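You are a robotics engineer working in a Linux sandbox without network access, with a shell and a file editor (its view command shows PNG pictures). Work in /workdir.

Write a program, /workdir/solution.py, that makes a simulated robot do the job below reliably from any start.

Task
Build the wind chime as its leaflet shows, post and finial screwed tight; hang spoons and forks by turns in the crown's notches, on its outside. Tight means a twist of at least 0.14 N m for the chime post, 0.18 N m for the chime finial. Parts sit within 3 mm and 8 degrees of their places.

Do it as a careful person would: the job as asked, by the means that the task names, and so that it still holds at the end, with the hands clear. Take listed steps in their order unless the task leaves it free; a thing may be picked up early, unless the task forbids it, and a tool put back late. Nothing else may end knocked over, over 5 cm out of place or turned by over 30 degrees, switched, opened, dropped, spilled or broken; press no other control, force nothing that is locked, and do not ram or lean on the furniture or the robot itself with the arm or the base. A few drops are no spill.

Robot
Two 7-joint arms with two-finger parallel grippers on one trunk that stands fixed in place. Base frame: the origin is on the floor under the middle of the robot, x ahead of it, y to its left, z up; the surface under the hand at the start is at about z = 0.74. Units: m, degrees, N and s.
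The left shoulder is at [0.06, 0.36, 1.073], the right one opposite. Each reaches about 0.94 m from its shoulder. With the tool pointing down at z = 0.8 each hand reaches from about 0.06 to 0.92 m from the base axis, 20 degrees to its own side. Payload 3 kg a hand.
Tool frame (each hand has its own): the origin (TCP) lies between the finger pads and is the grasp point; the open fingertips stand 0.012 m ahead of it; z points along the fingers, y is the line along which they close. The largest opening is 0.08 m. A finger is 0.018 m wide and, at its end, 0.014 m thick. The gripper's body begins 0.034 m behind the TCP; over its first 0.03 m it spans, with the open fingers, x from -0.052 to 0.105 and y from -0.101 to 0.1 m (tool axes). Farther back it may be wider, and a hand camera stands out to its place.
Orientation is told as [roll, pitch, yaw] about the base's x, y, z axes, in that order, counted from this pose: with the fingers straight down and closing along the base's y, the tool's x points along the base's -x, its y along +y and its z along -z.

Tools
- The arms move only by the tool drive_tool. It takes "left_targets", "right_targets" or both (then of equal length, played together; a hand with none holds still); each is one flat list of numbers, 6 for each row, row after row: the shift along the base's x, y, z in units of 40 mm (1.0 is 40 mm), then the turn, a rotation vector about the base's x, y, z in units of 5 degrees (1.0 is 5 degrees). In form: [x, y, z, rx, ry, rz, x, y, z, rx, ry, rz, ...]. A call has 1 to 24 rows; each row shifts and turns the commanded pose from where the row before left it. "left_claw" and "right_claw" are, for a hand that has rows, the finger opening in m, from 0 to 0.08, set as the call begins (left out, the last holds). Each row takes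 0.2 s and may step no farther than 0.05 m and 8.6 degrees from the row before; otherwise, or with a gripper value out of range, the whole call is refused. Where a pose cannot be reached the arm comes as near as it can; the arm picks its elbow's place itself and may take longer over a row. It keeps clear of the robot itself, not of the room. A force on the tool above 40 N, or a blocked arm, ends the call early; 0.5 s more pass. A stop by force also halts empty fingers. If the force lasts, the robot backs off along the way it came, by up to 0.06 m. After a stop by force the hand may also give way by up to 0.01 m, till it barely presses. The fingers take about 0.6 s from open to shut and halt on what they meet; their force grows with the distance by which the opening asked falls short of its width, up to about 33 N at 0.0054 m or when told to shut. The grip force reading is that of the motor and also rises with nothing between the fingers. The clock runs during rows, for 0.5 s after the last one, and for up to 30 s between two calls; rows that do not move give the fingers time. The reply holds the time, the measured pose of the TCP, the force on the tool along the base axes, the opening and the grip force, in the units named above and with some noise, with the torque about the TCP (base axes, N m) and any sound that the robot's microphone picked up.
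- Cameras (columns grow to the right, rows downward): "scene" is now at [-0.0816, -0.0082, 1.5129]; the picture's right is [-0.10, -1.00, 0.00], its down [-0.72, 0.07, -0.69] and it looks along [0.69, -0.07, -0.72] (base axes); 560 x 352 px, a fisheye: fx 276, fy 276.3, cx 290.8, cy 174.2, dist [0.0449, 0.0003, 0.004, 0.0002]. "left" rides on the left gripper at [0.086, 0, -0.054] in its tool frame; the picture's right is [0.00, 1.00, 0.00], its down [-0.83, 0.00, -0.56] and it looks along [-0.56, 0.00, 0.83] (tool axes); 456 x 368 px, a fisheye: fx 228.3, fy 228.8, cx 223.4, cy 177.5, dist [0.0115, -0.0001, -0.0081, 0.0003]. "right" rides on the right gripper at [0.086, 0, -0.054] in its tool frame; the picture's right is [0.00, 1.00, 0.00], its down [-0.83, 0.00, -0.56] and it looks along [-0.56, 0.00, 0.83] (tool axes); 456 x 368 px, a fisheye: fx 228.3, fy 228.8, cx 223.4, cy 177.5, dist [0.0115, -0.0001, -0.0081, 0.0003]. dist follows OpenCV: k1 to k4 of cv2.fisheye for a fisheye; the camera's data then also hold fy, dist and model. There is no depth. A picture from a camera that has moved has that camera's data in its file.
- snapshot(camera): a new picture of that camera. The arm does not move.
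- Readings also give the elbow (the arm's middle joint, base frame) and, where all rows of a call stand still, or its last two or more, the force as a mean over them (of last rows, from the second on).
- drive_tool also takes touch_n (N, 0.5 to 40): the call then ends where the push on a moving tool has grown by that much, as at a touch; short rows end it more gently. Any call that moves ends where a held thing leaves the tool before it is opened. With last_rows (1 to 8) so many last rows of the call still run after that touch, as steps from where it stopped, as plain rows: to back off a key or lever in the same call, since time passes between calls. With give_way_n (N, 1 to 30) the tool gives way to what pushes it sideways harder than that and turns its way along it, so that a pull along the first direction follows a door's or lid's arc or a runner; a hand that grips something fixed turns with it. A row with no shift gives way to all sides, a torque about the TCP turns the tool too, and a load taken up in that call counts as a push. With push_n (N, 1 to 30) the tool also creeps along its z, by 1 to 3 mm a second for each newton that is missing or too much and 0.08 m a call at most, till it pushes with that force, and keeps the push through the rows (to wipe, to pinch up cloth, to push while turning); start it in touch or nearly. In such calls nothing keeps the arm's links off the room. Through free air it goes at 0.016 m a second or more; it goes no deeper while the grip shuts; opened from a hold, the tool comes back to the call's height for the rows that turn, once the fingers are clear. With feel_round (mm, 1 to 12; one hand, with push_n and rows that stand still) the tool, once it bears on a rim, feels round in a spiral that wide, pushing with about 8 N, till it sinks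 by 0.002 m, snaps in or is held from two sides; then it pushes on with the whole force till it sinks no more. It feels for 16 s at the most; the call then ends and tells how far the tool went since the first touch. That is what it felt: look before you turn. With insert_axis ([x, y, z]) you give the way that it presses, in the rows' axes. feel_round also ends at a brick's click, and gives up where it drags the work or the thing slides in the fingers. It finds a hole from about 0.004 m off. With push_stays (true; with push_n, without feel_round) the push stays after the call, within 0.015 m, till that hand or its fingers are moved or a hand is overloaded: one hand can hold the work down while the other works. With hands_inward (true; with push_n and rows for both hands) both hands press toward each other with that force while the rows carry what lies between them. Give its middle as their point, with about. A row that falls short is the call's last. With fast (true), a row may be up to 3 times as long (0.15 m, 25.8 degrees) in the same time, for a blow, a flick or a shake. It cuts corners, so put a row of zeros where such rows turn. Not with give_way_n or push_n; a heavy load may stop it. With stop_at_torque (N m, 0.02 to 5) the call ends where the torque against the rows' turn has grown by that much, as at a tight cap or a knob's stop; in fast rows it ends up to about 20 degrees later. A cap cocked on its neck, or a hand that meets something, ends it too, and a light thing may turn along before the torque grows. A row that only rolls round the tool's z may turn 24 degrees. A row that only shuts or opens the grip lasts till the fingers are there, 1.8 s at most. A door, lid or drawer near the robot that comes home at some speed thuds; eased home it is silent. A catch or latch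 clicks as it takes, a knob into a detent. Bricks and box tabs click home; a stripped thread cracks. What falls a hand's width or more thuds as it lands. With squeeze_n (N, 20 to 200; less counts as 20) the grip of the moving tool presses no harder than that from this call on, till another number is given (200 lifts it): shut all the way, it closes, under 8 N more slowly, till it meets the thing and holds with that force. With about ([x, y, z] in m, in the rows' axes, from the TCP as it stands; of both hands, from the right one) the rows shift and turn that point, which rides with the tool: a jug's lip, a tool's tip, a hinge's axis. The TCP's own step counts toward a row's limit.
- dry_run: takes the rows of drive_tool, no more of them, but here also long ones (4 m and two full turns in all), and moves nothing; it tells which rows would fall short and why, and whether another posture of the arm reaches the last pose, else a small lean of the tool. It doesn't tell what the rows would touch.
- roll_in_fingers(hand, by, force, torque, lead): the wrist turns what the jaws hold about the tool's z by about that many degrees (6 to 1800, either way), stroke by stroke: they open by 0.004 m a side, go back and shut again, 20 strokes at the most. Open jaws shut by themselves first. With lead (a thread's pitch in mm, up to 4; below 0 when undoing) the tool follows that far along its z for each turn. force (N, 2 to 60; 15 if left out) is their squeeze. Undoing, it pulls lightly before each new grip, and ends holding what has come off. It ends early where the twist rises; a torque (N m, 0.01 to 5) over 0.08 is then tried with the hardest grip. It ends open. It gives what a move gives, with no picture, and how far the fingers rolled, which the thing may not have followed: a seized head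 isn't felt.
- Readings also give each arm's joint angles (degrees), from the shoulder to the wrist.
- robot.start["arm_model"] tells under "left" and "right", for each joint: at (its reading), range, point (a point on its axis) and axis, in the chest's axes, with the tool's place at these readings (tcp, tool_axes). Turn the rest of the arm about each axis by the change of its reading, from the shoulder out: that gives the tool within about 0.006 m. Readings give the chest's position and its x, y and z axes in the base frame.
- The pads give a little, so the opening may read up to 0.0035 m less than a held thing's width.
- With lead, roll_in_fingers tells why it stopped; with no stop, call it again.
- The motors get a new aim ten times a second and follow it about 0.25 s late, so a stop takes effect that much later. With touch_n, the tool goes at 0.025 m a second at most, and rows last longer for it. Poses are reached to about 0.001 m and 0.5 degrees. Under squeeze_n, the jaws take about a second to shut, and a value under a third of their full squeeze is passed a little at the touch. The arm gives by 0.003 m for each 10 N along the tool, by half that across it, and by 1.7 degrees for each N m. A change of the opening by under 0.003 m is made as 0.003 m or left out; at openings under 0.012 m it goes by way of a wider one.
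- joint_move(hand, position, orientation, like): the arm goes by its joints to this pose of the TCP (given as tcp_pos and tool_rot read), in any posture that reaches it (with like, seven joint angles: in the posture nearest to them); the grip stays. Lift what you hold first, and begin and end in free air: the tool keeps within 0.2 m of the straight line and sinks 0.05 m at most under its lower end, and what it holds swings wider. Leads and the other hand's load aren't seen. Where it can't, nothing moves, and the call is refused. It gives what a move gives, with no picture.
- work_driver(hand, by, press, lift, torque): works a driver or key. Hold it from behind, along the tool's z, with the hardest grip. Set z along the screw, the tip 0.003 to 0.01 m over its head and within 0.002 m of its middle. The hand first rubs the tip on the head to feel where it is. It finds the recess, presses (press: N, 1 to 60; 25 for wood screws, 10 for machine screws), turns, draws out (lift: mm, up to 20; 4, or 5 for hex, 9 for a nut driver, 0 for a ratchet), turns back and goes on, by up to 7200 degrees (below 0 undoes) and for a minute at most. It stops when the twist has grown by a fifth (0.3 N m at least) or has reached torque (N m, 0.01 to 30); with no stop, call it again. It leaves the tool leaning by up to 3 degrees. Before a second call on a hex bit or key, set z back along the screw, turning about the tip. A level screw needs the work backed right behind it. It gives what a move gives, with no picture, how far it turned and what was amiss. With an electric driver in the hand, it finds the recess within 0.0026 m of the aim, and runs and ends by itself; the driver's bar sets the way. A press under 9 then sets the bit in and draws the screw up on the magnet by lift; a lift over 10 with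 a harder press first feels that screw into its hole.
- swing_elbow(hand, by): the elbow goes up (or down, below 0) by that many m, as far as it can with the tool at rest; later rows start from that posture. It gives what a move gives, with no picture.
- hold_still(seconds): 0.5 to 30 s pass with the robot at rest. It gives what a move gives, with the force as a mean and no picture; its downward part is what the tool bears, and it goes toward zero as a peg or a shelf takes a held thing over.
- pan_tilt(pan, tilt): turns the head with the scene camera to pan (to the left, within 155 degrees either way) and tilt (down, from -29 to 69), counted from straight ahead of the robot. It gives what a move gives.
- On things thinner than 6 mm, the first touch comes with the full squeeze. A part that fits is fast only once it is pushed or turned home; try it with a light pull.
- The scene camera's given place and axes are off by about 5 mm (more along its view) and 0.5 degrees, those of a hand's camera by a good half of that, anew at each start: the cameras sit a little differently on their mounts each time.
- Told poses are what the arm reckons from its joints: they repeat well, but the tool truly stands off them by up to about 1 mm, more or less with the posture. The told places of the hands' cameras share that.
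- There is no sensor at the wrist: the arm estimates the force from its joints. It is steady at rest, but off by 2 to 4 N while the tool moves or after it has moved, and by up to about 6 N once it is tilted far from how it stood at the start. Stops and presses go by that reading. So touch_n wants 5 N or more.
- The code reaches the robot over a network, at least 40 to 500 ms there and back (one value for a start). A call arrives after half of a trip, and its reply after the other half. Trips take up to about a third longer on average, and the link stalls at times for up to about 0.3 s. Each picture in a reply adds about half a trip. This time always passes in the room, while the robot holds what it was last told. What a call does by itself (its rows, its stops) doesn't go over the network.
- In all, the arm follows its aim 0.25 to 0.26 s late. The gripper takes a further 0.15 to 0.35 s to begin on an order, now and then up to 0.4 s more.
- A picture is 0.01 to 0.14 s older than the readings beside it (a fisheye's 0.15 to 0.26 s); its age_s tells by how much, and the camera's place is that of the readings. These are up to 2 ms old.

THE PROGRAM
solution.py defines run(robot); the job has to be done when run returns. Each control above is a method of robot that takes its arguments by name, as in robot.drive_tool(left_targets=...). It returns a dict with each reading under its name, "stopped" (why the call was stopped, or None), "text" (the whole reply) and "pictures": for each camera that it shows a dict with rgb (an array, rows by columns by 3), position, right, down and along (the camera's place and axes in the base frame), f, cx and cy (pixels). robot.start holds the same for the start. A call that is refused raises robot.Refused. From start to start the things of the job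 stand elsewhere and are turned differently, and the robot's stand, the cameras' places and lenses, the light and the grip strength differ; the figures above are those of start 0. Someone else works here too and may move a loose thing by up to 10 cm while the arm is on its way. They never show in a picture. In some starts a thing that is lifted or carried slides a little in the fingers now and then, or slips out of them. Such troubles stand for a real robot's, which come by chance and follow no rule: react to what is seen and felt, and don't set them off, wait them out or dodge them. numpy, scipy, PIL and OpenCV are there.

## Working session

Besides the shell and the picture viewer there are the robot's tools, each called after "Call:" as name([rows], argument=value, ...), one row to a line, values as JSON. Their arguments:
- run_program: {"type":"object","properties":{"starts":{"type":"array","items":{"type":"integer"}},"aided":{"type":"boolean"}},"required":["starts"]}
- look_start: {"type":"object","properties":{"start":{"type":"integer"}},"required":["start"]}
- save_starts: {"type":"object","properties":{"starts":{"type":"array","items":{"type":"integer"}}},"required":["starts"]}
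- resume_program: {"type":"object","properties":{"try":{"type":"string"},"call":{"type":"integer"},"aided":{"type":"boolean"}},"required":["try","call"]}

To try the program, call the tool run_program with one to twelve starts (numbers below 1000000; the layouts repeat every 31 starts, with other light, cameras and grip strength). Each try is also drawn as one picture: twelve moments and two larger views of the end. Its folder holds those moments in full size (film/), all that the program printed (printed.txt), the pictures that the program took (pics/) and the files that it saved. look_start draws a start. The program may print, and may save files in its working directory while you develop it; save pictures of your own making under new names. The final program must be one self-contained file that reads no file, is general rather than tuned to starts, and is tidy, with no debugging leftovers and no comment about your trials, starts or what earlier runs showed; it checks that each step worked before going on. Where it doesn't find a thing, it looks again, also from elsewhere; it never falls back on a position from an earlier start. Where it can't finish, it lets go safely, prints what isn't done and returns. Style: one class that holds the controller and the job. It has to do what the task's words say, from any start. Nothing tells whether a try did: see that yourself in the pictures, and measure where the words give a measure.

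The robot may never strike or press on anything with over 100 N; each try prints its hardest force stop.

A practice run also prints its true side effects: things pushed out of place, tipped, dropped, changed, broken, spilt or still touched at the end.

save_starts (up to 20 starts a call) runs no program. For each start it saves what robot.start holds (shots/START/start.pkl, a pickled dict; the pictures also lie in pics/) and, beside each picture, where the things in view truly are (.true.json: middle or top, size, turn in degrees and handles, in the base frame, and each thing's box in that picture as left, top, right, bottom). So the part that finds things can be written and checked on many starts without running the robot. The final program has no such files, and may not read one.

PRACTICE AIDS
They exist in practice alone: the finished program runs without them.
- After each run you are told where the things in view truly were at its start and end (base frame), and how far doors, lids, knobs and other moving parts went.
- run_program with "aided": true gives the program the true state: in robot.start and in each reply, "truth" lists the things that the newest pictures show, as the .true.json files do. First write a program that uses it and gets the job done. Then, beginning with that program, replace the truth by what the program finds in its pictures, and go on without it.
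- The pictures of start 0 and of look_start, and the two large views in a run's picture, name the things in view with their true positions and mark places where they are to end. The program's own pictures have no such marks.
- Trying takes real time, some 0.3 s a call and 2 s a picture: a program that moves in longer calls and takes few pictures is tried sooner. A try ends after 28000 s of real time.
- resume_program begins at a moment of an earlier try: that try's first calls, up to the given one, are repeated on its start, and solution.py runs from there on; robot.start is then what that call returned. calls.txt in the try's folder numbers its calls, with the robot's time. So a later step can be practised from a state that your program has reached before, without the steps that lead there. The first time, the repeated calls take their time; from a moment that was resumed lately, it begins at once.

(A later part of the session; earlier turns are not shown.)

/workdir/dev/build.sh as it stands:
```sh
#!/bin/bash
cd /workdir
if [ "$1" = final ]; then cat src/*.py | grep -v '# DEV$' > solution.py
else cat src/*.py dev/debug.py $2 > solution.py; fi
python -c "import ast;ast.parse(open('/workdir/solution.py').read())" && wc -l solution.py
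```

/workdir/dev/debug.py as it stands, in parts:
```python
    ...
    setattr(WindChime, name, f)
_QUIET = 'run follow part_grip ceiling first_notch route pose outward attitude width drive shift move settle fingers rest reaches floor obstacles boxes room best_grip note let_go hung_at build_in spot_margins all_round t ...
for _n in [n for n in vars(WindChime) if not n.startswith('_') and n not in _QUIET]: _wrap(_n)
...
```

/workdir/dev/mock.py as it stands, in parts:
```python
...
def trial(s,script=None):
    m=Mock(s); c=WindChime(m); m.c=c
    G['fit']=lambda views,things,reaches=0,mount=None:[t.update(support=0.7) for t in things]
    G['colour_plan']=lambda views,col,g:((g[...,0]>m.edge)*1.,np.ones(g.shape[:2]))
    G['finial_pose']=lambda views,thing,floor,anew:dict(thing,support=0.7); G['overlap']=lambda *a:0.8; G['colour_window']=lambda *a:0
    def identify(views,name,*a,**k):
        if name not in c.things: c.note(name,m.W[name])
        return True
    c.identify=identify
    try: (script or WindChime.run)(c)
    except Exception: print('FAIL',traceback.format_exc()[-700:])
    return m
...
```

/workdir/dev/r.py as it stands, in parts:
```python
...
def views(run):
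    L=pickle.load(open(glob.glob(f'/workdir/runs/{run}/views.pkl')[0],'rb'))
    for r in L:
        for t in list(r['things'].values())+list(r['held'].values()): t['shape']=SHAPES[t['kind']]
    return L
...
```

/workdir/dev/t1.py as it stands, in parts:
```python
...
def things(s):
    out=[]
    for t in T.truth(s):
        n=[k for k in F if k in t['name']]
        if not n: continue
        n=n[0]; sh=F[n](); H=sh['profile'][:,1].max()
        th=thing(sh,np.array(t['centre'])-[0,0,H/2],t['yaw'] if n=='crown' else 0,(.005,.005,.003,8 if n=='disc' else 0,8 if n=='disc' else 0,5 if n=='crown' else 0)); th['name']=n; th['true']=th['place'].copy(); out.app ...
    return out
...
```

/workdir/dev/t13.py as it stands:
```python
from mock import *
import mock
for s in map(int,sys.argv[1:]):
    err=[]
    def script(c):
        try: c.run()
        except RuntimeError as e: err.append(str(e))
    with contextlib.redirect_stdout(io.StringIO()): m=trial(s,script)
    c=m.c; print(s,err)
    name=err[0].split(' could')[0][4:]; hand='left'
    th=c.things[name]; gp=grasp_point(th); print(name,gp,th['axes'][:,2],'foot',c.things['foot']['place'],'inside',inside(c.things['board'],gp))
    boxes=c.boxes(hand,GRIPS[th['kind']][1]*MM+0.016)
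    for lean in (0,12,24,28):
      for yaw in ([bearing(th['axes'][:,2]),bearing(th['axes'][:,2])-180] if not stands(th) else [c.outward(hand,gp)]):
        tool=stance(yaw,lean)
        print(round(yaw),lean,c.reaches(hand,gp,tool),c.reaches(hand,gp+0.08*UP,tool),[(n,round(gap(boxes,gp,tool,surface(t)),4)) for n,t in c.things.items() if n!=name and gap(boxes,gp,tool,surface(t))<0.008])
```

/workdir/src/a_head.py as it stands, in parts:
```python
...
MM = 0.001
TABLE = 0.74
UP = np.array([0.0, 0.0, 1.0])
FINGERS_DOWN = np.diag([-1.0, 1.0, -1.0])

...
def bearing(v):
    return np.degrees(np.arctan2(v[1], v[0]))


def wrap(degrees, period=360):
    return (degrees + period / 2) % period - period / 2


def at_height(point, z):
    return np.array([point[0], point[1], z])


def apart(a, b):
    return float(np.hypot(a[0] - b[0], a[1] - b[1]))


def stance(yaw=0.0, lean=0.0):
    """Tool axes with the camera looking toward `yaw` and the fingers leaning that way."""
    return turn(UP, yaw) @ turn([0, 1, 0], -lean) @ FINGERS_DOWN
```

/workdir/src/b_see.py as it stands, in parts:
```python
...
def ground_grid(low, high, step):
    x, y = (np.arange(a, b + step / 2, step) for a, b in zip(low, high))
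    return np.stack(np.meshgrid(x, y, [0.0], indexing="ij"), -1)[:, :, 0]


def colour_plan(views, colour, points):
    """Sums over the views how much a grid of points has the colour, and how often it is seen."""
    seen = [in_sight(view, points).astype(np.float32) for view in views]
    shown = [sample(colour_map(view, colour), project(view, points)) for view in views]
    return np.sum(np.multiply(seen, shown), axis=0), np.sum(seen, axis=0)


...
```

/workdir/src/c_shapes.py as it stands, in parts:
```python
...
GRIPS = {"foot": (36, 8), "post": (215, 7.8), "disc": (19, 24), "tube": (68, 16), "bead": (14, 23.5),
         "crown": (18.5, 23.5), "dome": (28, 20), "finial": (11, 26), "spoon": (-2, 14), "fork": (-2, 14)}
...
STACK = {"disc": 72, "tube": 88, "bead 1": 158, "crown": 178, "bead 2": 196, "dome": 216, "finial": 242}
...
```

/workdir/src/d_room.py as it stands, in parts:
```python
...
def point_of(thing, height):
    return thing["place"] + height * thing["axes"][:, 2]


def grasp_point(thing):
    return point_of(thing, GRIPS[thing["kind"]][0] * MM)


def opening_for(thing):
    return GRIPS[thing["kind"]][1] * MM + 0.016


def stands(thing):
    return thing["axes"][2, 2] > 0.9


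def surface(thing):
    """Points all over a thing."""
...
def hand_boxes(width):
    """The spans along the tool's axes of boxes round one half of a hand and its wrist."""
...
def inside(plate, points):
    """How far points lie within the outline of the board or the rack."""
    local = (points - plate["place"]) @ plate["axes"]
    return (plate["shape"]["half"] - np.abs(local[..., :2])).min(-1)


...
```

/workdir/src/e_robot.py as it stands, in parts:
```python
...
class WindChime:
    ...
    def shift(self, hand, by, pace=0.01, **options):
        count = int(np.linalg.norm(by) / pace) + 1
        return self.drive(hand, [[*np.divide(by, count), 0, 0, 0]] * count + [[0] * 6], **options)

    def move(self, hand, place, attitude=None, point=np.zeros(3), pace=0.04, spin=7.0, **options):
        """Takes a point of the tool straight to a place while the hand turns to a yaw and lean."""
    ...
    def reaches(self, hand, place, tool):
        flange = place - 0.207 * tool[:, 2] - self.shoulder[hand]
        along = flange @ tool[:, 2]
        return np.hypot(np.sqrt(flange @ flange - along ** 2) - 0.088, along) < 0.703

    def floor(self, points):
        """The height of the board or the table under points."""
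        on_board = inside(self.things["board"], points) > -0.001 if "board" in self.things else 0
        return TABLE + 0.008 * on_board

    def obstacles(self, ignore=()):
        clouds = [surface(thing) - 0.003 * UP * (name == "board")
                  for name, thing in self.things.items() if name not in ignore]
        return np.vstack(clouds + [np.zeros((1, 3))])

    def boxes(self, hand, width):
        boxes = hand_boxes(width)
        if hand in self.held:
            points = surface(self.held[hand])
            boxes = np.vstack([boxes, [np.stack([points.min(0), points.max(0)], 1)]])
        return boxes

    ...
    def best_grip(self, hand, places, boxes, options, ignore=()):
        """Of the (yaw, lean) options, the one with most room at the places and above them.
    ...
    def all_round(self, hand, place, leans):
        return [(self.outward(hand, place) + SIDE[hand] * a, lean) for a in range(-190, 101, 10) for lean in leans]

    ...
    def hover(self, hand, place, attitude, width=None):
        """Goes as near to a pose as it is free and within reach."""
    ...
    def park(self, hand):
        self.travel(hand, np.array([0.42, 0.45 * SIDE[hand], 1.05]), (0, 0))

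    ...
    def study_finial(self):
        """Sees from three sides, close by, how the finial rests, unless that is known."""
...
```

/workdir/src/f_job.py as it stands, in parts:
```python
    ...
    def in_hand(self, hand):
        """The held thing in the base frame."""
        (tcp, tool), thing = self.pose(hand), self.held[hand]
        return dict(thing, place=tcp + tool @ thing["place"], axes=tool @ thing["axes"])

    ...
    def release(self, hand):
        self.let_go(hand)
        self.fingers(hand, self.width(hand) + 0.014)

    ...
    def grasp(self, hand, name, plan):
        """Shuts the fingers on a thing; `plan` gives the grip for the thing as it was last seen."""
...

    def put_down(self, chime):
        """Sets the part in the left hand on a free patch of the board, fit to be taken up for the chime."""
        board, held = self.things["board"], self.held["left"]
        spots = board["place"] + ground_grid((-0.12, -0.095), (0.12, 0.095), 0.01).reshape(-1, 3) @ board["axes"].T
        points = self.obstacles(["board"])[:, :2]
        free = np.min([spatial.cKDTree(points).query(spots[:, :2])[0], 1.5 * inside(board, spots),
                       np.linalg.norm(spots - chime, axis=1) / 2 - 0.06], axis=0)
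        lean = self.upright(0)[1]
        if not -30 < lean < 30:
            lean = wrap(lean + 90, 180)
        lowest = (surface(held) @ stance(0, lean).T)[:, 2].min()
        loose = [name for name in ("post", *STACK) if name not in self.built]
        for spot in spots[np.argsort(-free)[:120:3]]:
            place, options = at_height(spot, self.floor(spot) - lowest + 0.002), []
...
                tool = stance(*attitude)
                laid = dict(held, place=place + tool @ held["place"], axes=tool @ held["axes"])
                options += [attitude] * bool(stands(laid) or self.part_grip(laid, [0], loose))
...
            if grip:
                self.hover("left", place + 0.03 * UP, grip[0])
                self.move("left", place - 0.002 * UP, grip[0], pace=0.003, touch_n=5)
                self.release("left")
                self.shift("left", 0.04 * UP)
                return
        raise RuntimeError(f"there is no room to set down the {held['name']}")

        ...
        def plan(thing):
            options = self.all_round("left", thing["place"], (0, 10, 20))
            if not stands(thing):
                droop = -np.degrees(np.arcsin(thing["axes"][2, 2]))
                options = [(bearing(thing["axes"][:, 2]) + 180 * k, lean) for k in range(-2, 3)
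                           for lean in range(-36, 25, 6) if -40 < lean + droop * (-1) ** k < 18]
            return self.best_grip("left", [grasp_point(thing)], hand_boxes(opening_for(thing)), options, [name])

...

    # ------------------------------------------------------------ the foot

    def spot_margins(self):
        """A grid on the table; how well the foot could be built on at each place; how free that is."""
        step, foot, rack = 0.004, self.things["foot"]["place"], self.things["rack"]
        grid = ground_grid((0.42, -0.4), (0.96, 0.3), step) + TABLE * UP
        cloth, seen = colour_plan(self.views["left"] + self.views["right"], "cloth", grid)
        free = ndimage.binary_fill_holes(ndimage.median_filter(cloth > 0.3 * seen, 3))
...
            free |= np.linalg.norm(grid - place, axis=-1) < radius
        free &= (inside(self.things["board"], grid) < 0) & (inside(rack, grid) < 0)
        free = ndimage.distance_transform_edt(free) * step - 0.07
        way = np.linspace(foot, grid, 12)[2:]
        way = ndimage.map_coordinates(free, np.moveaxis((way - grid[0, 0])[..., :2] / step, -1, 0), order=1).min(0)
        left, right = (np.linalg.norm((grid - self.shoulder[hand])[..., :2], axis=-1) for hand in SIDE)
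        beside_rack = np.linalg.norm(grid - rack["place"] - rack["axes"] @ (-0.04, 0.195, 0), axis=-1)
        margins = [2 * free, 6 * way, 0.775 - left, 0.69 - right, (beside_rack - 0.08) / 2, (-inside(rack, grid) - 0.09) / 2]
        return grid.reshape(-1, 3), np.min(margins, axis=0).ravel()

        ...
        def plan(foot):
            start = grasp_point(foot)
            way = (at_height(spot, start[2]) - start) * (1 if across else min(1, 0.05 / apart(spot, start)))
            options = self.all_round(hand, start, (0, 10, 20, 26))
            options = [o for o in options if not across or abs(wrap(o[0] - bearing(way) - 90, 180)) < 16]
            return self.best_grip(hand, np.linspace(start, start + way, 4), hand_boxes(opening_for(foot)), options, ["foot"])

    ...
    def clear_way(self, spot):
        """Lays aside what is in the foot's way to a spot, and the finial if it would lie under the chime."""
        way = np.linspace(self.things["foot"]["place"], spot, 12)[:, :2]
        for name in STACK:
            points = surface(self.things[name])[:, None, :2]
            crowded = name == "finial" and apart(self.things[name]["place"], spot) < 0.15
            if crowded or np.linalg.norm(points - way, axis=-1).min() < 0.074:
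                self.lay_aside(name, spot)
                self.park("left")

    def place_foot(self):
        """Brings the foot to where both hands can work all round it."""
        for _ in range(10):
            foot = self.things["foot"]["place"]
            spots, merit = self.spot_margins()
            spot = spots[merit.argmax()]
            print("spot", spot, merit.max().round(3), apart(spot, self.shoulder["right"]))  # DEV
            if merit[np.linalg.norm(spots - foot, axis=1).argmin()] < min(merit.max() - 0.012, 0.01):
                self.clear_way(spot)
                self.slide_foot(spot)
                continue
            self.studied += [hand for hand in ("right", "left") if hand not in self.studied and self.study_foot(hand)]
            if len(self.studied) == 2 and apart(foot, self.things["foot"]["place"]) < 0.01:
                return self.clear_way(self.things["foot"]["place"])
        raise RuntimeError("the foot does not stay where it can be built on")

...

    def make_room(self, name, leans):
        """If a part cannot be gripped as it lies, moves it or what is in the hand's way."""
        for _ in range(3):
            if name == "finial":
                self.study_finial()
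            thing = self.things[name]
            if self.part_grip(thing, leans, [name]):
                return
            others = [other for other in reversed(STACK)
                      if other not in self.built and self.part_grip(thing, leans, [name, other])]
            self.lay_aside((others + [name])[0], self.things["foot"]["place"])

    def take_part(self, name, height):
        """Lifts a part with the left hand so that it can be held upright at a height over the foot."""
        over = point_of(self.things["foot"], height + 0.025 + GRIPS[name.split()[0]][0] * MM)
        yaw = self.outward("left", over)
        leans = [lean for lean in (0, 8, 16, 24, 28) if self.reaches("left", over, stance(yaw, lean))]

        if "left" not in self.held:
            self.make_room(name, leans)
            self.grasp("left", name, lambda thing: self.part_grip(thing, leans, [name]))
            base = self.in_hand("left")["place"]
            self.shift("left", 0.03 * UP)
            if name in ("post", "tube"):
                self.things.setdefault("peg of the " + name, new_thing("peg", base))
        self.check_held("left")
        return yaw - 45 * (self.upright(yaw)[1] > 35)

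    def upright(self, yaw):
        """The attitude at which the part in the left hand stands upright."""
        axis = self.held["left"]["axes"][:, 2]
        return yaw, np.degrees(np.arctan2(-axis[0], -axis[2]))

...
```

```bash
cd /workdir/dev && sed -i 's/boxes=c.boxes(hand,GRIPS/boxes=hand_boxes(GRIPS/' t13.py && python t13.py 2 8
```

```text
2 ['the finial could not be grasped']
finial [0.6109 0.14   0.7528] [ 0.8746 -0.     -0.4848] foot [ 0.644 -0.008  0.74 ] inside -0.014125380292860729
0 0 True True [('board', 0.0051), ('disc', 0.0055)]
-180 0 True True [('board', 0.0051), ('disc', 0.0055)]
0 12 True True [('board', 0.003), ('disc', 0.0077)]
-180 12 True True [('board', 0.0058), ('disc', 0.0055)]
0 24 True True [('board', 0.0018)]
-180 24 True True [('board', 0.0053), ('disc', 0.0055), ('crown', 0.0078)]
0 28 True True [('board', 0.0012)]
-180 28 True True [('board', 0.0046), ('disc', 0.0055)]
8 ['the finial could not be grasped']
finial [0.56   0.1391 0.7528] [-0.     -0.8746 -0.4848] foot [0.608 0.004 0.74 ] inside -0.015000000000000041
-90 0 True True [('board', 0.006), ('crown', 0.0062)]
-270 0 True True [('board', 0.006), ('disc', 0.0), ('crown', 0.0062)]
-90 12 True True [('board', 0.006)]
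-270 12 True True [('board', 0.006), ('post', 0.0), ('disc', 0.0), ('crown', 0.0), ('bead 2', 0.0), ('dome', 0.0)]
-90 24 True True [('board', 0.006)]
-270 24 True True [('board', 0.006), ('foot', 0.0032), ('post', 0.0), ('tube', 0.0024), ('bead 1', 0.0), ('crown', 0.0), ('bead 2', 0.0), ('dome', 0.0)]
-90 28 True True [('board', 0.0013)]
-270 28 True True [('board', 0.006), ('foot', 0.0), ('post', 0.0), ('tube', 0.0), ('bead 1', 0.0), ('crown', 0.0), ('bead 2', 0.0), ('dome', 0.0)]
```

```bash
cd /workdir && python - <<'E'
p='src/f_job.py'; s=open(p).read()
a=s.index('    def put_down('); b=s.index('    # ------------------------------------------------------------ the foot')
s=s[:a]+'''    def free_ground(self):
        """A grid on the table, and how far from each place the bare cloth reaches."""
        grid = ground_grid((0.42, -0.4), (0.96, 0.6), GRID) + TABLE * UP
        cloth, seen = colour_plan(self.views["left"] + self.views["right"], "cloth", grid)
        free = ndimage.binary_fill_holes(ndimage.median_filter(cloth > 0.3 * seen, 3))
        for place, radius in self.vacated:
            free |= np.linalg.norm(grid - place, axis=-1) < radius
        free &= (inside(self.things["board"], grid) < 0) & (inside(self.things["rack"], grid) < 0)
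        return grid, ndimage.distance_transform_edt(np.pad(free, 1))[1:-1, 1:-1] * GRID

    def put_down(self, chime):
        """Sets the part in the left hand on a free patch away from the chime, fit to be taken up again."""
        held, lean = self.held["left"], self.upright(0)[1]
        if abs(lean) > 30:
            lean = wrap(lean + 90, 180)
        grid, cloth = self.free_ground()
        spots = grid[::3, ::3].reshape(-1, 3)
        free = np.min([np.maximum(cloth[::3, ::3].ravel(), inside(self.things["board"], spots)),
                       spatial.cKDTree(self.obstacles(["board"])[:, :2]).query(spots[:, :2])[0],
                       np.linalg.norm(spots - chime, axis=1) / 2 - 0.06,
                       0.8 - np.linalg.norm((spots - self.shoulder["left"])[:, :2], axis=1)], axis=0)
        lowest = (surface(held) @ stance(0, lean).T)[:, 2].min()
        loose = [name for name in ("post", *STACK) if name not in self.built]
        for spot in spots[np.argsort(-free)[:120:3]]:
            place, options = at_height(spot, self.floor(spot) - lowest + 0.002), []
            for attitude in self.all_round("left", place, [lean])[::2]:
                tool = stance(*attitude)
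                laid = dict(held, place=place + tool @ held["place"], axes=tool @ held["axes"])
                options += [attitude] * bool(stands(laid) or self.part_grip(laid, loose))
            grip = self.best_grip("left", [place], self.boxes("left", opening_for(held)), options)
            if grip:
                self.hover("left", place + 0.03 * UP, grip[0])
                self.move("left", place - 0.002 * UP, grip[0], pace=0.003, touch_n=5)
                self.release("left")
                self.shift("left", 0.04 * UP)
                return
        raise RuntimeError(f"there is no room to set down the {held['name']}")

    def part_grip(self, thing, ignore, leans=(0,)):
        """A grip of the left hand in which a standing or lying part can be held upright."""
        options = self.all_round("left", thing["place"], leans)
        if not stands(thing):
            options = [(bearing(thing["axes"][:, 2]) + 360 * k, -46) for k in (-1, 0, 1) if thing["axes"][2, 2] > -0.17]
        return self.best_grip("left", [grasp_point(thing)], hand_boxes(opening_for(thing)), options, ignore)

    def aside_grip(self, thing, ignore):
        """A grip of the left hand in which a part can be set down again, standing or lying level."""
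        options = self.all_round("left", thing["place"], (0, 10, 20))
        if not stands(thing):
            droop = -np.degrees(np.arcsin(thing["axes"][2, 2]))
            options = [(bearing(thing["axes"][:, 2]) + 180 * k, lean) for k in range(-2, 3)
                       for lean in range(-36, 25, 6) if -40 < lean + droop * (-1) ** k < 18]
        return self.best_grip("left", [grasp_point(thing)], hand_boxes(opening_for(thing)), options, ignore)

    def make_room(self, name, plan, chime):
        """Lays aside another part if that is in the way of a grip; tells whether the grip can be had."""
        if name == "finial":
            self.study_finial()
        thing = self.things[name]
        if plan(thing, [name]):
            return True
        for other in reversed(STACK):
            if other not in self.built and plan(thing, [name, other]):
                self.lay_aside(other, chime)
                return True
        return False

    def lay_aside(self, name, chime):
        self.grasp("left", name, lambda thing: self.aside_grip(thing, [name]))
        self.shift("left", 0.03 * UP)
        self.put_down(chime)

'''+s[b:]
a=s.index('    def spot_margins('); b=s.index('        left, right = (np.linalg')
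s=s[:a]+'''    def spot_margins(self):
        """Places on the table, and by what margin the foot could be pulled to each and built on there."""
        (grid, free), rack = self.free_ground(), self.things["rack"]
        free = free - 0.07
        way = np.linspace(self.things["foot"]["place"], grid, 12)[2:]
        way = ndimage.map_coordinates(free, np.moveaxis((way - grid[0, 0])[..., :2] / GRID, -1, 0), order=1).min(0)
'''+s[b:]
a=s.index('            crowded = name == "finial"'); b=s.index('    def place_foot(')
s=s[:a]+'''            crowded = name == "finial" and apart(self.things[name]["place"], spot) < 0.18
            if crowded or np.linalg.norm(points - way, axis=-1).min() < 0.074:
                if self.make_room(name, self.aside_grip, spot):
                    self.lay_aside(name, spot)
                self.park("left")

'''+s[b:]
a=s.index('    def make_room(self, name, leans)'); b=s.index('    def take_part(')
s=s[:a]+s[b:]
a=s.index('''        if "left" not in self.held:
            self.make_room'''); b=s.index('''            base = self.in_hand("left")["place"]
            self.shift("left", 0.03 * UP)''')
s=s[:a]+'''        def plan(thing, ignore=(name,)):
            return self.part_grip(thing, ignore, leans)

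        if "left" not in self.held:
            for _ in range(3):
                if self.make_room(name, plan, foot):
                    break
                self.make_room(name, self.aside_grip, foot)
                self.lay_aside(name, foot)
            self.grasp("left", name, plan)
'''+s[b:]
s=s.replace('''        over = point_of(self.things["foot"], height + 0.025 + GRIPS[name.split()[0]][0] * MM)
''','''        foot = self.things["foot"]["place"]
        over = foot + (height + 0.025 + GRIPS[name.split()[0]][0] * MM) * UP
''')
open(p,'w').write(s)
p='src/a_head.py'; s=open(p).read()
s=s.replace('TABLE = 0.74\n','TABLE = 0.74\nGRID = 0.004\n')
open(p,'w').write(s)
E
sed -i "s/_QUIET = 'run /_QUIET = 'run aside_grip free_ground /" dev/debug.py
sed -i "s/((g\[...,0\]>m.edge)\*1./(((g[...,0]>m.edge)\&(g[...,1]<0.55))*1./" dev/mock.py
cd dev && time python mock.py -kTrouble 2>&1 | cut -c1-220 | grep -v '^ \|^$' | head -80; cd ..; dev/build.sh dev
```

```text
0 t1122 n400 cpu3  
1 t1138 n404 cpu3  
2 t1123 n401 cpu5  
3 t1128 n402 cpu3  
4 t1123 n398 cpu3  
5 t1123 n400 cpu6  
6 t1119 n401 cpu4  
7 t1122 n401 cpu4  
8 t1135 n403 cpu3  
9 t1130 n404 cpu4  
10 t1128 n404 cpu3  
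11 t1122 n398 cpu4  
12 t1133 n402 cpu4  
13 t1153 n413 cpu6  
14 t1122 n401 cpu5  
15 t1133 n404 cpu4  
16 t663 n247 cpu3 Trouble: the finial could not be grasped Trouble: the finial could not be grasped Trouble: the finial could not be grasped Trouble: the finial could not be grasped  FAIL 10, in fit_finial
RuntimeError: the finial could not be grasped
17 t1144 n405 cpu3  
18 t1150 n412 cpu3  
19 t1132 n401 cpu3  
20 t1149 n409 cpu7  
21 t1129 n401 cpu3  
22 t1124 n401 cpu3  
23 t1125 n403 cpu4  
24 t1124 n400 cpu3  
25 t1138 n404 cpu3  
26 t1120 n399 cpu3  
27 t1129 n402 cpu3  
28 t1127 n400 cpu3  
29 t1158 n412 cpu3  
30 t1133 n403 cpu4  
1482 solution.py
real	1m53.172s
user	1m51.539s
sys	0m0.283s
```

Call:
run_program(starts=[0,7,5,3,4], aided=true)

```text
start 0: the program ran to its end; ended at 1151 s after 757 calls; force stops 0; side effects: none; picture: runs/019_start0/film.png
truly, at the start (base frame, m): chime foot middle [0.718, -0.135, 0.757], turned 70.0 degrees; clapper disc middle [0.64, 0.195, 0.756], turned -90.0 degrees; copper tube middle [0.775, 0.215, 0.783], turned -90.0 degrees; chime bead middle [0.646, 0.282, 0.75], turned -10.0 degrees; copper crown middle [0.8, 0.09, 0.757], turned -90.0 degrees; chime bead middle [0.667, 0.327, 0.75], turned 177.0 degrees; chime dome middle [0.67, 0.065, 0.761], turned -90.0 degrees; chime spoon middle [0.702, -0.295, 0.831], turned -85.0 degrees; chime fork middle [0.784, -0.316, 0.831], turned -85.0 degrees; chime spoon middle [0.707, -0.349, 0.831], turned -85.0 degrees; chime fork middle [0.789, -0.37, 0.831], turned -85.0 degrees; chime spoon middle [0.711, -0.403, 0.831], turned -85.0 degrees; chime fork middle [0.794, -0.424, 0.831], turned -85.0 degrees; chime spoon middle [0.716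, -0.457, 0.831], turned -85.0 degrees; chime fork middle [0.798, -0.478, 0.831], turned -85.0 degrees; chime post middle [0.845, 0.215, 0.864], turned -90.0 degrees
truly, at the end (base frame, m): chime foot middle [0.606, -0.079, 0.757], turned 52.0 degrees; clapper disc middle [0.606, -0.079, 0.82], turned 179.0 degrees; copper tube middle [0.605, -0.08, 0.863], turned -179.0 degrees; chime bead middle [0.606, -0.079, 0.908], turned 38.0 degrees; copper crown middle [0.606, -0.079, 0.927], turned -85.0 degrees; chime bead middle [0.606, -0.079, 0.946], turned 141.0 degrees; chime dome middle [0.605, -0.079, 0.969], turned -32.0 degrees; chime spoon middle [0.553, -0.036, 0.884], turned -131.0 degrees; chime fork middle [0.599, -0.011, 0.884], turned -176.0 degrees; chime spoon middle [0.561, -0.133, 0.884], turned -41.0 degrees; chime fork middle [0.537, -0.085, 0.884], turned -86.0 degrees; chime spoon middle [0.659, -0.124, 0.884], turned 48.0 degrees; chime fork middle [0.612, -0.148, 0.884], turned 4.0 degrees; chime spoon middle [0.651, -0.027, 0.884], turned 140.0 degrees; chime fork middle [0.674, -0.073, 0.884], turned 94.0 degrees; chime post middle [0.606, -0.079, 0.878], turned -130.0 degrees

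END cpu 11

start 7: the program ran to its end; ended at 502 s after 287 calls; force stops 0; side effects: none; picture: runs/019_start7/film.png
truly, at the start (base frame, m): chime foot middle [0.757, -0.097, 0.757], turned 97.0 degrees; clapper disc middle [0.635, 0.278, 0.756], turned 57.0 degrees; copper tube middle [0.775, 0.265, 0.783], turned -90.0 degrees; chime bead middle [0.718, 0.265, 0.758], turned -90.0 degrees; copper crown middle [0.8, 0.14, 0.757], turned -90.0 degrees; chime bead middle [0.564, 0.18, 0.75], turned 32.0 degrees; chime dome middle [0.67, 0.115, 0.761], turned -90.0 degrees; chime spoon middle [0.667, -0.238, 0.831], turned -83.0 degrees; chime fork middle [0.75, -0.255, 0.831], turned -83.0 degrees; chime spoon middle [0.674, -0.291, 0.831], turned -83.0 degrees; chime fork middle [0.757, -0.309, 0.831], turned -83.0 degrees; chime spoon middle [0.68, -0.345, 0.831], turned -83.0 degrees; chime fork middle [0.763, -0.363, 0.831], turned -83.0 degrees; chime spoon middle [0.687, -0.398, 0.831], turned -83.0 degrees; chime fork middle [0.77, -0.416, 0.831], turned -83.0 degrees; chime post middle [0.845, 0.265, 0.864], turned -90.0 degrees
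truly, at the end (base frame, m): chime foot middle [0.631, -0.118, 0.757], turned 96.0 degrees; clapper disc middle [0.635, 0.278, 0.756], turned 57.0 degrees; copper tube middle [0.775, 0.265, 0.783], turned -90.0 degrees; chime bead middle [0.718, 0.265, 0.758], turned -90.0 degrees; copper crown middle [0.8, 0.14, 0.757], turned -90.0 degrees; chime bead middle [0.564, 0.18, 0.75], turned 32.0 degrees; chime dome middle [0.67, 0.115, 0.761], turned -90.0 degrees; chime spoon middle [0.667, -0.238, 0.831], turned -83.0 degrees; chime fork middle [0.75, -0.255, 0.831], turned -83.0 degrees; chime spoon middle [0.674, -0.291, 0.831], turned -83.0 degrees; chime fork middle [0.757, -0.309, 0.831], turned -83.0 degrees; chime spoon middle [0.68, -0.345, 0.831], turned -83.0 degrees; chime fork middle [0.763, -0.363, 0.831], turned -83.0 degrees; chime spoon middle [0.687, -0.398, 0.831], turned -83.0 degrees; chime fork middle [0.77, -0.416, 0.831], turned -83.0 degrees; chime post middle [0.845, 0.265, 0.864], turned -90.0 degrees
Trouble: the foot could not be grasped
Trouble: the foot could not be grasped
Trouble: the foot could not be grasped
Trouble: the foot could not be grasped
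^^^^^^^^^^^^^^^
  File "solution.py", line 970, in grasp
    raise RuntimeError(f"the {name} could not be grasped")
RuntimeError: the foot could not be grasped

END cpu 17

start 5: the program ran to its end; ended at 1207 s after 792 calls; force stops 3, the hardest at 51 N; side effects: none; picture: runs/019_start5/film.png
truly, at the start (base frame, m): chime foot middle [0.763, -0.027, 0.757], turned 87.0 degrees; clapper disc middle [0.596, 0.314, 0.756], turned -95.0 degrees; copper tube middle [0.772, 0.337, 0.783], turned -75.0 degrees; chime bead middle [0.672, 0.237, 0.758], turned 16.0 degrees; copper crown middle [0.827, 0.222, 0.757], turned -75.0 degrees; chime bead middle [0.716, 0.298, 0.758], turned -102.0 degrees; chime dome middle [0.708, 0.165, 0.761], turned -75.0 degrees; chime spoon middle [0.715, -0.178, 0.831], turned -95.0 degrees; chime fork middle [0.793, -0.212, 0.831], turned -95.0 degrees; chime spoon middle [0.711, -0.231, 0.831], turned -95.0 degrees; chime fork middle [0.788, -0.266, 0.831], turned -95.0 degrees; chime spoon middle [0.706, -0.285, 0.831], turned -95.0 degrees; chime fork middle [0.783, -0.32, 0.831], turned -95.0 degrees; chime spoon middle [0.701, -0.339, 0.831], turned -95.0 degrees; chime fork middle [0.779, -0.374, 0.831], turned -95.0 degrees; chime post middle [0.839, 0.355, 0.864], turned -75.0 degrees
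truly, at the end (base frame, m): chime foot middle [0.6, 0.01, 0.757], turned 100.0 degrees; clapper disc middle [0.601, 0.01, 0.82], turned 172.0 degrees; copper tube middle [0.6, 0.011, 0.863], turned -176.0 degrees; chime bead middle [0.6, 0.01, 0.946], turned -5.0 degrees; copper crown middle [0.6, 0.01, 0.927], turned -78.0 degrees; chime bead middle [0.6, 0.01, 0.908], turned -131.0 degrees; chime dome middle [0.6, 0.01, 0.969], turned -111.0 degrees; chime spoon middle [0.542, 0.048, 0.884], turned -123.0 degrees; chime fork middle [0.586, 0.077, 0.884], turned -169.0 degrees; chime spoon middle [0.562, -0.048, 0.884], turned -32.0 degrees; chime fork middle [0.531, -0.004, 0.884], turned -78.0 degrees; chime spoon middle [0.657, -0.027, 0.884], turned 56.0 degrees; chime fork middle [0.614, -0.058, 0.884], turned 12.0 degrees; chime spoon middle [0.638, 0.067, 0.884], turned 147.0 degrees; chime fork middle [0.666, 0.024, 0.884], turned 100.0 degrees; chime post middle [0.6, 0.01, 0.878], turned -90.0 degrees

END cpu 13

start 3: the program ran to its end; ended at 508 s after 418 calls; force stops 0; side effects: chime clapper is still touched; picture: runs/019_start3/film.png
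truly, at the start (base frame, m): chime foot middle [0.794, -0.169, 0.757], turned -95.0 degrees; clapper disc middle [0.694, 0.263, 0.748], turned 96.0 degrees; copper tube middle [0.772, 0.15, 0.783], turned -91.0 degrees; chime bead middle [0.608, 0.217, 0.75], turned 95.0 degrees; copper crown middle [0.795, 0.025, 0.757], turned -91.0 degrees; chime bead middle [0.669, 0.146, 0.758], turned 4.0 degrees; chime dome middle [0.664, 0.002, 0.761], turned -91.0 degrees; chime spoon middle [0.683, -0.36, 0.831], turned -118.0 degrees; chime fork middle [0.741, -0.422, 0.831], turned -118.0 degrees; chime spoon middle [0.658, -0.408, 0.831], turned -118.0 degrees; chime fork middle [0.716, -0.47, 0.831], turned -118.0 degrees; chime spoon middle [0.633, -0.456, 0.831], turned -118.0 degrees; chime fork middle [0.691, -0.518, 0.831], turned -118.0 degrees; chime spoon middle [0.608, -0.504, 0.831], turned -118.0 degrees; chime fork middle [0.666, -0.566, 0.831], turned -118.0 degrees; chime post middle [0.842, 0.149, 0.864], turned -91.0 degrees
truly, at the end (base frame, m): chime foot middle [0.6, -0.138, 0.757], turned -90.0 degrees; clapper disc middle [0.595, -0.052, 0.981], turned 115.0 degrees; copper tube middle [0.772, 0.15, 0.783], turned -91.0 degrees; chime bead middle [0.608, 0.217, 0.75], turned 95.0 degrees; copper crown middle [0.795, 0.025, 0.757], turned -91.0 degrees; chime bead middle [0.669, 0.146, 0.758], turned 4.0 degrees; chime dome middle [0.664, 0.002, 0.761], turned -91.0 degrees; chime spoon middle [0.683, -0.36, 0.831], turned -118.0 degrees; chime fork middle [0.741, -0.422, 0.831], turned -118.0 degrees; chime spoon middle [0.658, -0.408, 0.831], turned -118.0 degrees; chime fork middle [0.716, -0.47, 0.831], turned -118.0 degrees; chime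 spoon middle [0.633, -0.456, 0.831], turned -118.0 degrees; chime fork middle [0.691, -0.518, 0.831], turned -118.0 degrees; chime spoon middle [0.608, -0.504, 0.831], turned -118.0 degrees; chime fork middle [0.666, -0.566, 0.831], turned -118.0 degrees; chime post middle [0.721, -0.021, 0.765], turned -48.0 degrees
Trouble: the chime is not to be seen
Trouble: the chime is not to be seen
Trouble: the chime is not to be seen
Trouble: the chime is not to be seen
~~^^^^^^^^^^^^^^^
  File "solution.py", line 1187, in sight_tip
    raise RuntimeError("the chime is not to be seen")
RuntimeError: the chime is not to be seen

END cpu 9

start 4: the program ran to its end; ended at 263 s after 194 calls; force stops 0; side effects: none; picture: runs/019_start4/film.png
truly, at the start (base frame, m): chime foot middle [0.781, -0.027, 0.757], turned -145.0 degrees; clapper disc middle [0.619, 0.351, 0.755], turned -4.0 degrees; copper tube middle [0.824, 0.323, 0.783], turned -88.0 degrees; chime bead middle [0.761, 0.423, 0.75], turned 64.0 degrees; copper crown middle [0.853, 0.199, 0.757], turned -88.0 degrees; chime bead middle [0.66, 0.218, 0.758], turned -88.0 degrees; chime dome middle [0.724, 0.17, 0.761], turned -88.0 degrees; chime spoon middle [0.774, -0.214, 0.831], turned -90.0 degrees; chime fork middle [0.854, -0.241, 0.831], turned -90.0 degrees; chime spoon middle [0.774, -0.268, 0.831], turned -90.0 degrees; chime fork middle [0.855, -0.295, 0.831], turned -90.0 degrees; chime spoon middle [0.775, -0.322, 0.831], turned -90.0 degrees; chime fork middle [0.855, -0.349, 0.831], turned -90.0 degrees; chime spoon middle [0.775, -0.376, 0.831], turned -90.0 degrees; chime fork middle [0.856, -0.403, 0.831], turned -90.0 degrees; chime post middle [0.894, 0.325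, 0.864], turned -88.0 degrees
truly, at the end (base frame, m): chime foot middle [0.781, -0.027, 0.757], turned -145.0 degrees; clapper disc middle [0.619, 0.351, 0.755], turned -4.0 degrees; copper tube middle [0.824, 0.323, 0.783], turned -88.0 degrees; chime bead middle [0.761, 0.423, 0.75], turned 64.0 degrees; copper crown middle [0.853, 0.199, 0.757], turned -88.0 degrees; chime bead middle [0.66, 0.218, 0.758], turned -88.0 degrees; chime dome middle [0.724, 0.17, 0.761], turned -88.0 degrees; chime spoon middle [0.774, -0.214, 0.831], turned -90.0 degrees; chime fork middle [0.854, -0.241, 0.831], turned -90.0 degrees; chime spoon middle [0.774, -0.268, 0.831], turned -90.0 degrees; chime fork middle [0.855, -0.295, 0.831], turned -90.0 degrees; chime spoon middle [0.775, -0.322, 0.831], turned -90.0 degrees; chime fork middle [0.855, -0.349, 0.831], turned -90.0 degrees; chime spoon middle [0.775, -0.376, 0.831], turned -90.0 degrees; chime fork middle [0.856, -0.403, 0.831], turned -90.0 degrees; chime post middle [0.894, 0.325, 0.864], turned -88.0 degrees
Trouble: the foot could not be grasped
Trouble: the foot could not be grasped
Trouble: the foot could not be grasped
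Trouble: the foot could not be grasped
^^^^^^^^^^^^^^^
  File "solution.py", line 970, in grasp
    raise RuntimeError(f"the {name} could not be grasped")
RuntimeError: the foot could not be grasped

END cpu 8
```

View /workdir/runs/019_start0/film.png

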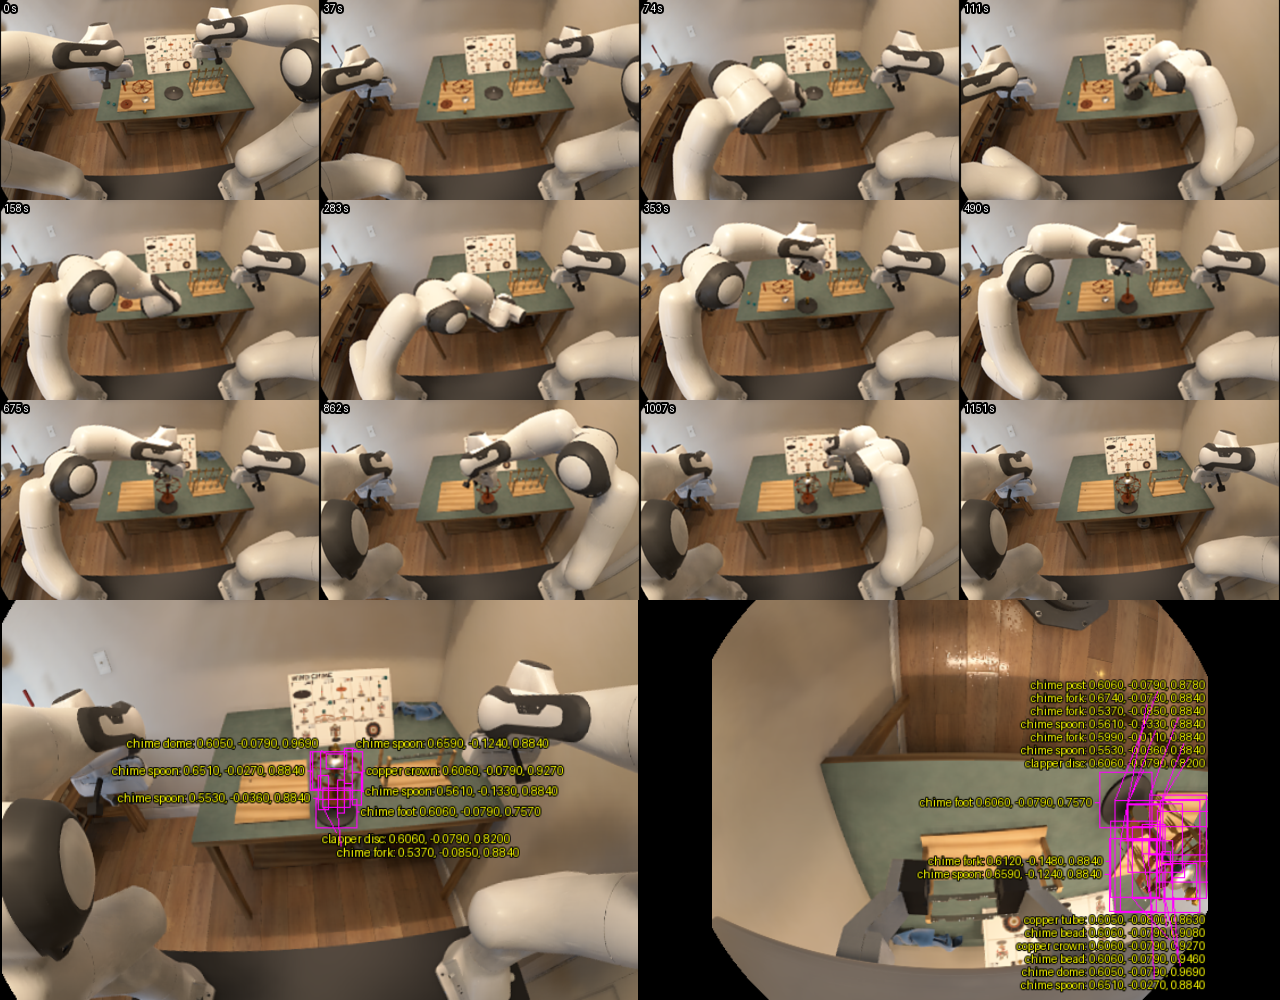

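```bash
cd /workdir
cd runs; grep -v '^ *\.\|^ *view\|stops so far\|cand \|close \|close_in\|check_held\|release\|grasp\|park\|take_part\|make_room\|sight_tip\|thread\|#.* peck' 019_start0/log.txt | cut -c1-190 | head -130
```

```text
#0 survey
 #17 calibrate left (crown,foot,tube)
mount left [ 83.1   -1.07 -52.78] [0.63, 0.72, 0.64] [0.7998 0.0894 0.7474]
 #33 calibrate right (foot,rack)
mount right [ 86.75  -2.9  -51.2 ] [0.71, 0.48] [ 0.7188 -0.1353  0.74  ]
#35 place_foot
spot [ 0.604 -0.08   0.74 ] 0.034 0.611918957052321
 #35 clear_way [0.604, -0.08, 0.74]
   #35 study_finial
  finial [0.5447 0.073  0.7533] -13 93 0.74 0.7
  #42 lay_aside finial [0.604, -0.08, 0.74]
     #42 study_finial
   #56 put_down [0.604, -0.08, 0.74]
 #64 slide_foot [0.604, -0.08, 0.74]
  #78 confirm_chime right 8
  chime [ 0.6042 -0.0797  0.7379] 0.71
spot [ 0.604 -0.08   0.74 ] 0.034 0.611918957052321
 #81 study_foot right
  #90 calibrate right (foot)
mount right [ 82.5   -2.34 -54.97] [0.65] [ 0.6054 -0.0786  0.7399]
 #92 study_foot left
  #101 calibrate left (foot)
mount left [ 81.87   0.27 -53.25] [0.68] [ 0.6049 -0.0782  0.7402]
 #103 clear_way [0.6049, -0.0782, 0.7402]
#103 fit_post
  held [ 32.3    0.   212.79] [ 33.03   0.43 212.8 ] [-0.149 -0.    -0.989] [-0.162 -0.002 -0.987] 0.63
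  tip [ 0.6033 -0.0778  0.7397] 0.68
  held [ 33.03   0.   212.8 ] [ 32.94  -0.02 212.94] [-0.162 -0.    -0.987] [-0.163  0.001 -0.987] 0.63
  peck -0.003 0 0 [-0.3  0.5 -6.6] [-0.2, 2.1, -2.9] False
 #131 screw_down 0.243 1440
    >> 138 fingers rolled: 1090.0
    >> 138 strokes: 7
#139 tighten_post
 #143 confirm_chime left
  chime [ 0.6048 -0.0781  0.7402] 0.61
twist (array([-0.8, -0.9,  0.9]), array([ 0.1 , -0.05,  0.  ])) (array([-1. ,  0.1,  0.9]), array([ 0.12, -0.05, -0.15]))
twist (array([-0.1,  2.6,  0.2]), array([ 0.39, -0.12,  0.02])) (array([ 0.3,  0.4, -0.7]), array([ 0.2 , -0.2 , -0.21]))
#165 stack_part disc
  held [ 0.24  0.   18.22] [-0.15  0.2  18.48] [-0.008 -0.    -1.   ] [-0.008 -0.006 -1.   ] 0.58
  tip [ 0.6058 -0.0776  0.7398] 0.64
  held [-0.15  0.   18.48] [-0.43  0.16 18.66] [-0.008 -0.    -1.   ] [-0.007 -0.002 -1.   ] 0.63
  peck -0.003 0 0 [-0.1  0.  -6.2] [-2.5, 0.6, -2.3] False
  peck 0.007 0 0 [  0.   -0.1 -17.1] [-2.7, 0.9, -1.8] False
 #196 lower_aslant disc 0.837 -113.9
    >> 199 stopped in row 2 (left hand): the force on the tool changed by as much as was asked; the commanded pose now lies on the row's line, as far along as the tool got
  seat disc [-2.  -0.5  1.2] 0.7
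#204 stack_part tube
  held [-0.17  0.   68.19] [-0.3   0.16 68.25] [ 0.002 -0.    -1.   ] [-0.002  0.    -1.   ] 0.76
  tip [ 0.6043 -0.0797  0.7397] 0.61
  held [-0.3  -0.   68.25] [-0.85  0.44 68.44] [-0.002  0.    -1.   ] [ 0.002 -0.004 -1.   ] 0.72
  peck -0.003 0 0 [ 0.1  0.4 -6.2] [-1.3, 1.0, 0.3] False
  peck 0.007 0 0 [  0.1  -0.  -17.1] [-1.4, 0.0, -0.8] False
 #235 lower_aslant tube 0.853 -113.7
  seat tube [ 0.4  0.4 -0.8] 0.72
#243 stack_part bead 1
  held [-0.1 -0.  13.6] [-0.21 -0.25 13.93] [ 0.003  0.    -1.   ] [-0.008  0.018 -1.   ] 0.6
  tip [ 0.6057 -0.0803  0.7385] 0.63
  held [-0.1 -0.  13.6] [-0.64  0.07 14.14] [ 0.003  0.    -1.   ] [-0.004  0.002 -1.   ] 0.65
    >> 271 stopped in row 4 (left hand): the force on the tool changed by as much as was asked; the commanded pose now lies on the row's line, as far along as the tool got
  peck -0.003 0 0 [-0.4  0.2  3. ] [-4.2, 1.6, 3.3] True
    >> 278 stopped in row 5 (left hand): the force on the tool changed by as much as was asked; the commanded pose now lies on the row's line, as far along as the tool got
  peck -0.003 -1 0 [-0.7  0.   2.9] [-1.8, 0.0, 2.1] True
    >> 285 stopped in row 6 (left hand): the force on the tool changed by as much as was asked; the commanded pose now lies on the row's line, as far along as the tool got
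  peck -0.003 1 0 [ 1.4 -0.3  2.8] [-3.7, 1.7, 2.4] True
    >> 292 stopped in row 11 (left hand): the force on the tool changed by as much as was asked; the commanded pose now lies on the row's line, as far along as the tool got
  peck -0.003 0 1 [-0.  -0.1 -5.3] [-2.8, 1.5, 1.5] True
    >> 296 stopped in row 11 (left hand): the force on the tool changed by as much as was asked; the commanded pose now lies on the row's line, as far along as the tool got
  peck 0.007 0 0 [ -0.5  -0.2 -13.4] [-6.6, 5.0, 2.3] True
    >> 303 stopped in row 12 (left hand): the force on the tool changed by as much as was asked; the commanded pose now lies on the row's line, as far along as the tool got
  peck 0.007 -1 0 [ -0.9  -0.2 -14.2] [-2.4, 1.1, 0.4] True
  seat bead 1 [ 0.4  0.1 -1.6] 0.59
#309 stack_part crown
  held [ 3.19 -0.   18.02] [ 3.12  0.27 18.11] [-0.149  0.    -0.989] [-0.146  0.003 -0.989] 0.55
  tip [ 0.6054 -0.08    0.7404] 0.53
  held [ 3.12 -0.   18.11] [ 3.08  0.15 18.11] [-0.146  0.    -0.989] [-0.144  0.    -0.99 ] 0.59
  peck -0.003 0 0 [ 0.2  0.3 -5.4] [-1.9, 0.9, -1.5] False
  peck 0.007 0 0 [  0.3  -0.2 -16.5] [-1.6, 1.0, -1.4] False
  seat crown [-0.1  0.4 -0.3] 0.62
#346 stack_part bead 2
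  held [ 0.14  0.   14.41] [-0.41 -0.02 14.48] [ 0.  0. -1.] [-0.004  0.006 -1.   ] 0.61
  tip [ 0.6057 -0.0801  0.7393] 0.62
  held [ 0.14  0.   14.41] [-0.96  0.23 14.91] [ 0.  0. -1.] [-0.009 -0.004 -1.   ] 0.66
    >> 370 stopped in row 6 (left hand): the force on the tool changed by as much as was asked; the commanded pose now lies on the row's line, as far along as the tool got
  peck -0.003 0 0 [-0.1  0.3  2.2] [-3.2, 0.3, 1.8] True
  peck -0.003 -1 0 [-1.1  0.4 -6.2] [-2.6, 1.0, 0.5] False
  peck 0.007 0 0 [ -0.5  -0.2 -16.6] [-2.1, 0.9, 1.8] False
  seat bead 2 [ 0.3  0.2 -0.3] 0.6
#385 stack_part dome
  held [ 0.37 -0.   28.05] [ 0.24 -0.05 27.96] [-0.005  0.    -1.   ] [ 0.008  0.007 -1.   ] 0.65
  tip [ 0.6053 -0.0794  0.7399] 0.65
  held [ 0.24 -0.   27.96] [ 0.24  0.03 27.98] [ 0.008  0.    -1.   ] [ 0.005  0.006 -1.   ] 0.61
  peck -0.003 0 0 [-0.   0.3 -6.4] [-2.3, -1.0, 1.9] False
    >> 412 stopped in row 9 (left hand): the force on the tool changed by as much as was asked; the commanded pose now lies on the row's line, as far along as the tool got
  peck 0.007 0 0 [  0.   -0.4 -10.6] [-2.5, 0.0, 2.2] True
    >> 419 stopped in row 8 (left hand): the force on the tool changed by as much as was asked; the commanded pose now lies on the row's line, as far along as the tool got
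  peck 0.007 -1 0 [ -0.4   0.5 -10.4] [-2.0, 0.5, 1.2] True
    >> 426 stopped in row 9 (left hand): the force on the tool changed by as much as was asked; the commanded pose now lies on the row's line, as far along as the tool got
  peck 0.007 1 0 [  0.4   0.5 -10.7] [-1.7, 1.1, 0.2] True
    >> 430 stopped in row 7 (left hand): the force on the tool changed by as much as was asked; the commanded pose now lies on the row's line, as far along as the tool got
  peck 0.007 0 1 [ -0.1   0.5 -10.5] [-2.8, -0.9, 0.2] True
  peck 0.007 0 -1 [ -0.4  -0.5 -17.4] [-1.6, 0.2, -1.4] False
  seat dome [-0.7  0.5  0.5] 0.59
#443 fit_finial
    #443 study_finial
  finial [0.7511 0.3421 0.7529] -74 92 0.74 0.7
     #450 study_finial
  held [ 3.97 -0.   10.36] [ 3.75  0.31 10.21] [-0.678  0.    -0.735] [-0.659  0.    -0.752] 0.38
  tip [ 0.6049 -0.0794  0.7399] 0.53
  held [ 3.97 -0.   10.36] [ 3.05  0.03 10.91] [-0.678  0.    -0.735] [-0.65   0.017 -0.759] 0.5
    >> 475 stopped in row 8 (left hand): the force on the tool changed by as much as was asked; the commanded pose now lies on the row's line, as far along as the tool got
  peck -0.003 0 0 [ 0.5  0.5 -1.2] [-0.2, 2.0, 0.2] True
    >> 482 stopped in row 7 (left hand): the force on the tool changed by as much as was asked; the commanded pose now lies on the row's line, as far along as the tool got
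  peck -0.003 -1 0 [-0.4  0.7  0.1] [-1.4, 3.0, 1.0] True
    >> 488 stopped in row 11 (left hand): the force on the tool changed by as much as was asked; the commanded pose now lies on the row's line, as far along as the tool got
  peck -0.003 1 0 [ 0.8  0.3 -5.1] [-1.2, 2.4, 1.7] True
    >> 489 stopped in row 5 (left hand): the force on the tool changed by as much as was asked; the commanded pose now lies on the row's line, as far along as the tool got
  sunk [-0.1     0.      5.0923]
 #492 screw_down 0.262 1800
    >> 499 fingers rolled: 1100.0
    >> 499 strokes: 7
#503 hang_cutlery
 #503 hang spoon 1 -39.88
  #503 unhook spoon 1
  crown [ 0.6051 -0.0812  0.9171] 4.6 0.47
  crown [ 0.6062 -0.0812  0.9167] 4.5 0.46
  held [-0.03  0.   -1.91] [-0.36  0.41 -1.92] [-0.021  0.    -1.   ] [-0.015  0.012 -1.   ] 0.52
  hook [0.2275 0.5381 0.5055]
  hung [ 0.0084 -0.1415  0.6499] [ 0.0173 -0.007   0.9998] 0.58
 #531 hang spoon 2 50.12
  #531 unhook spoon 2
```

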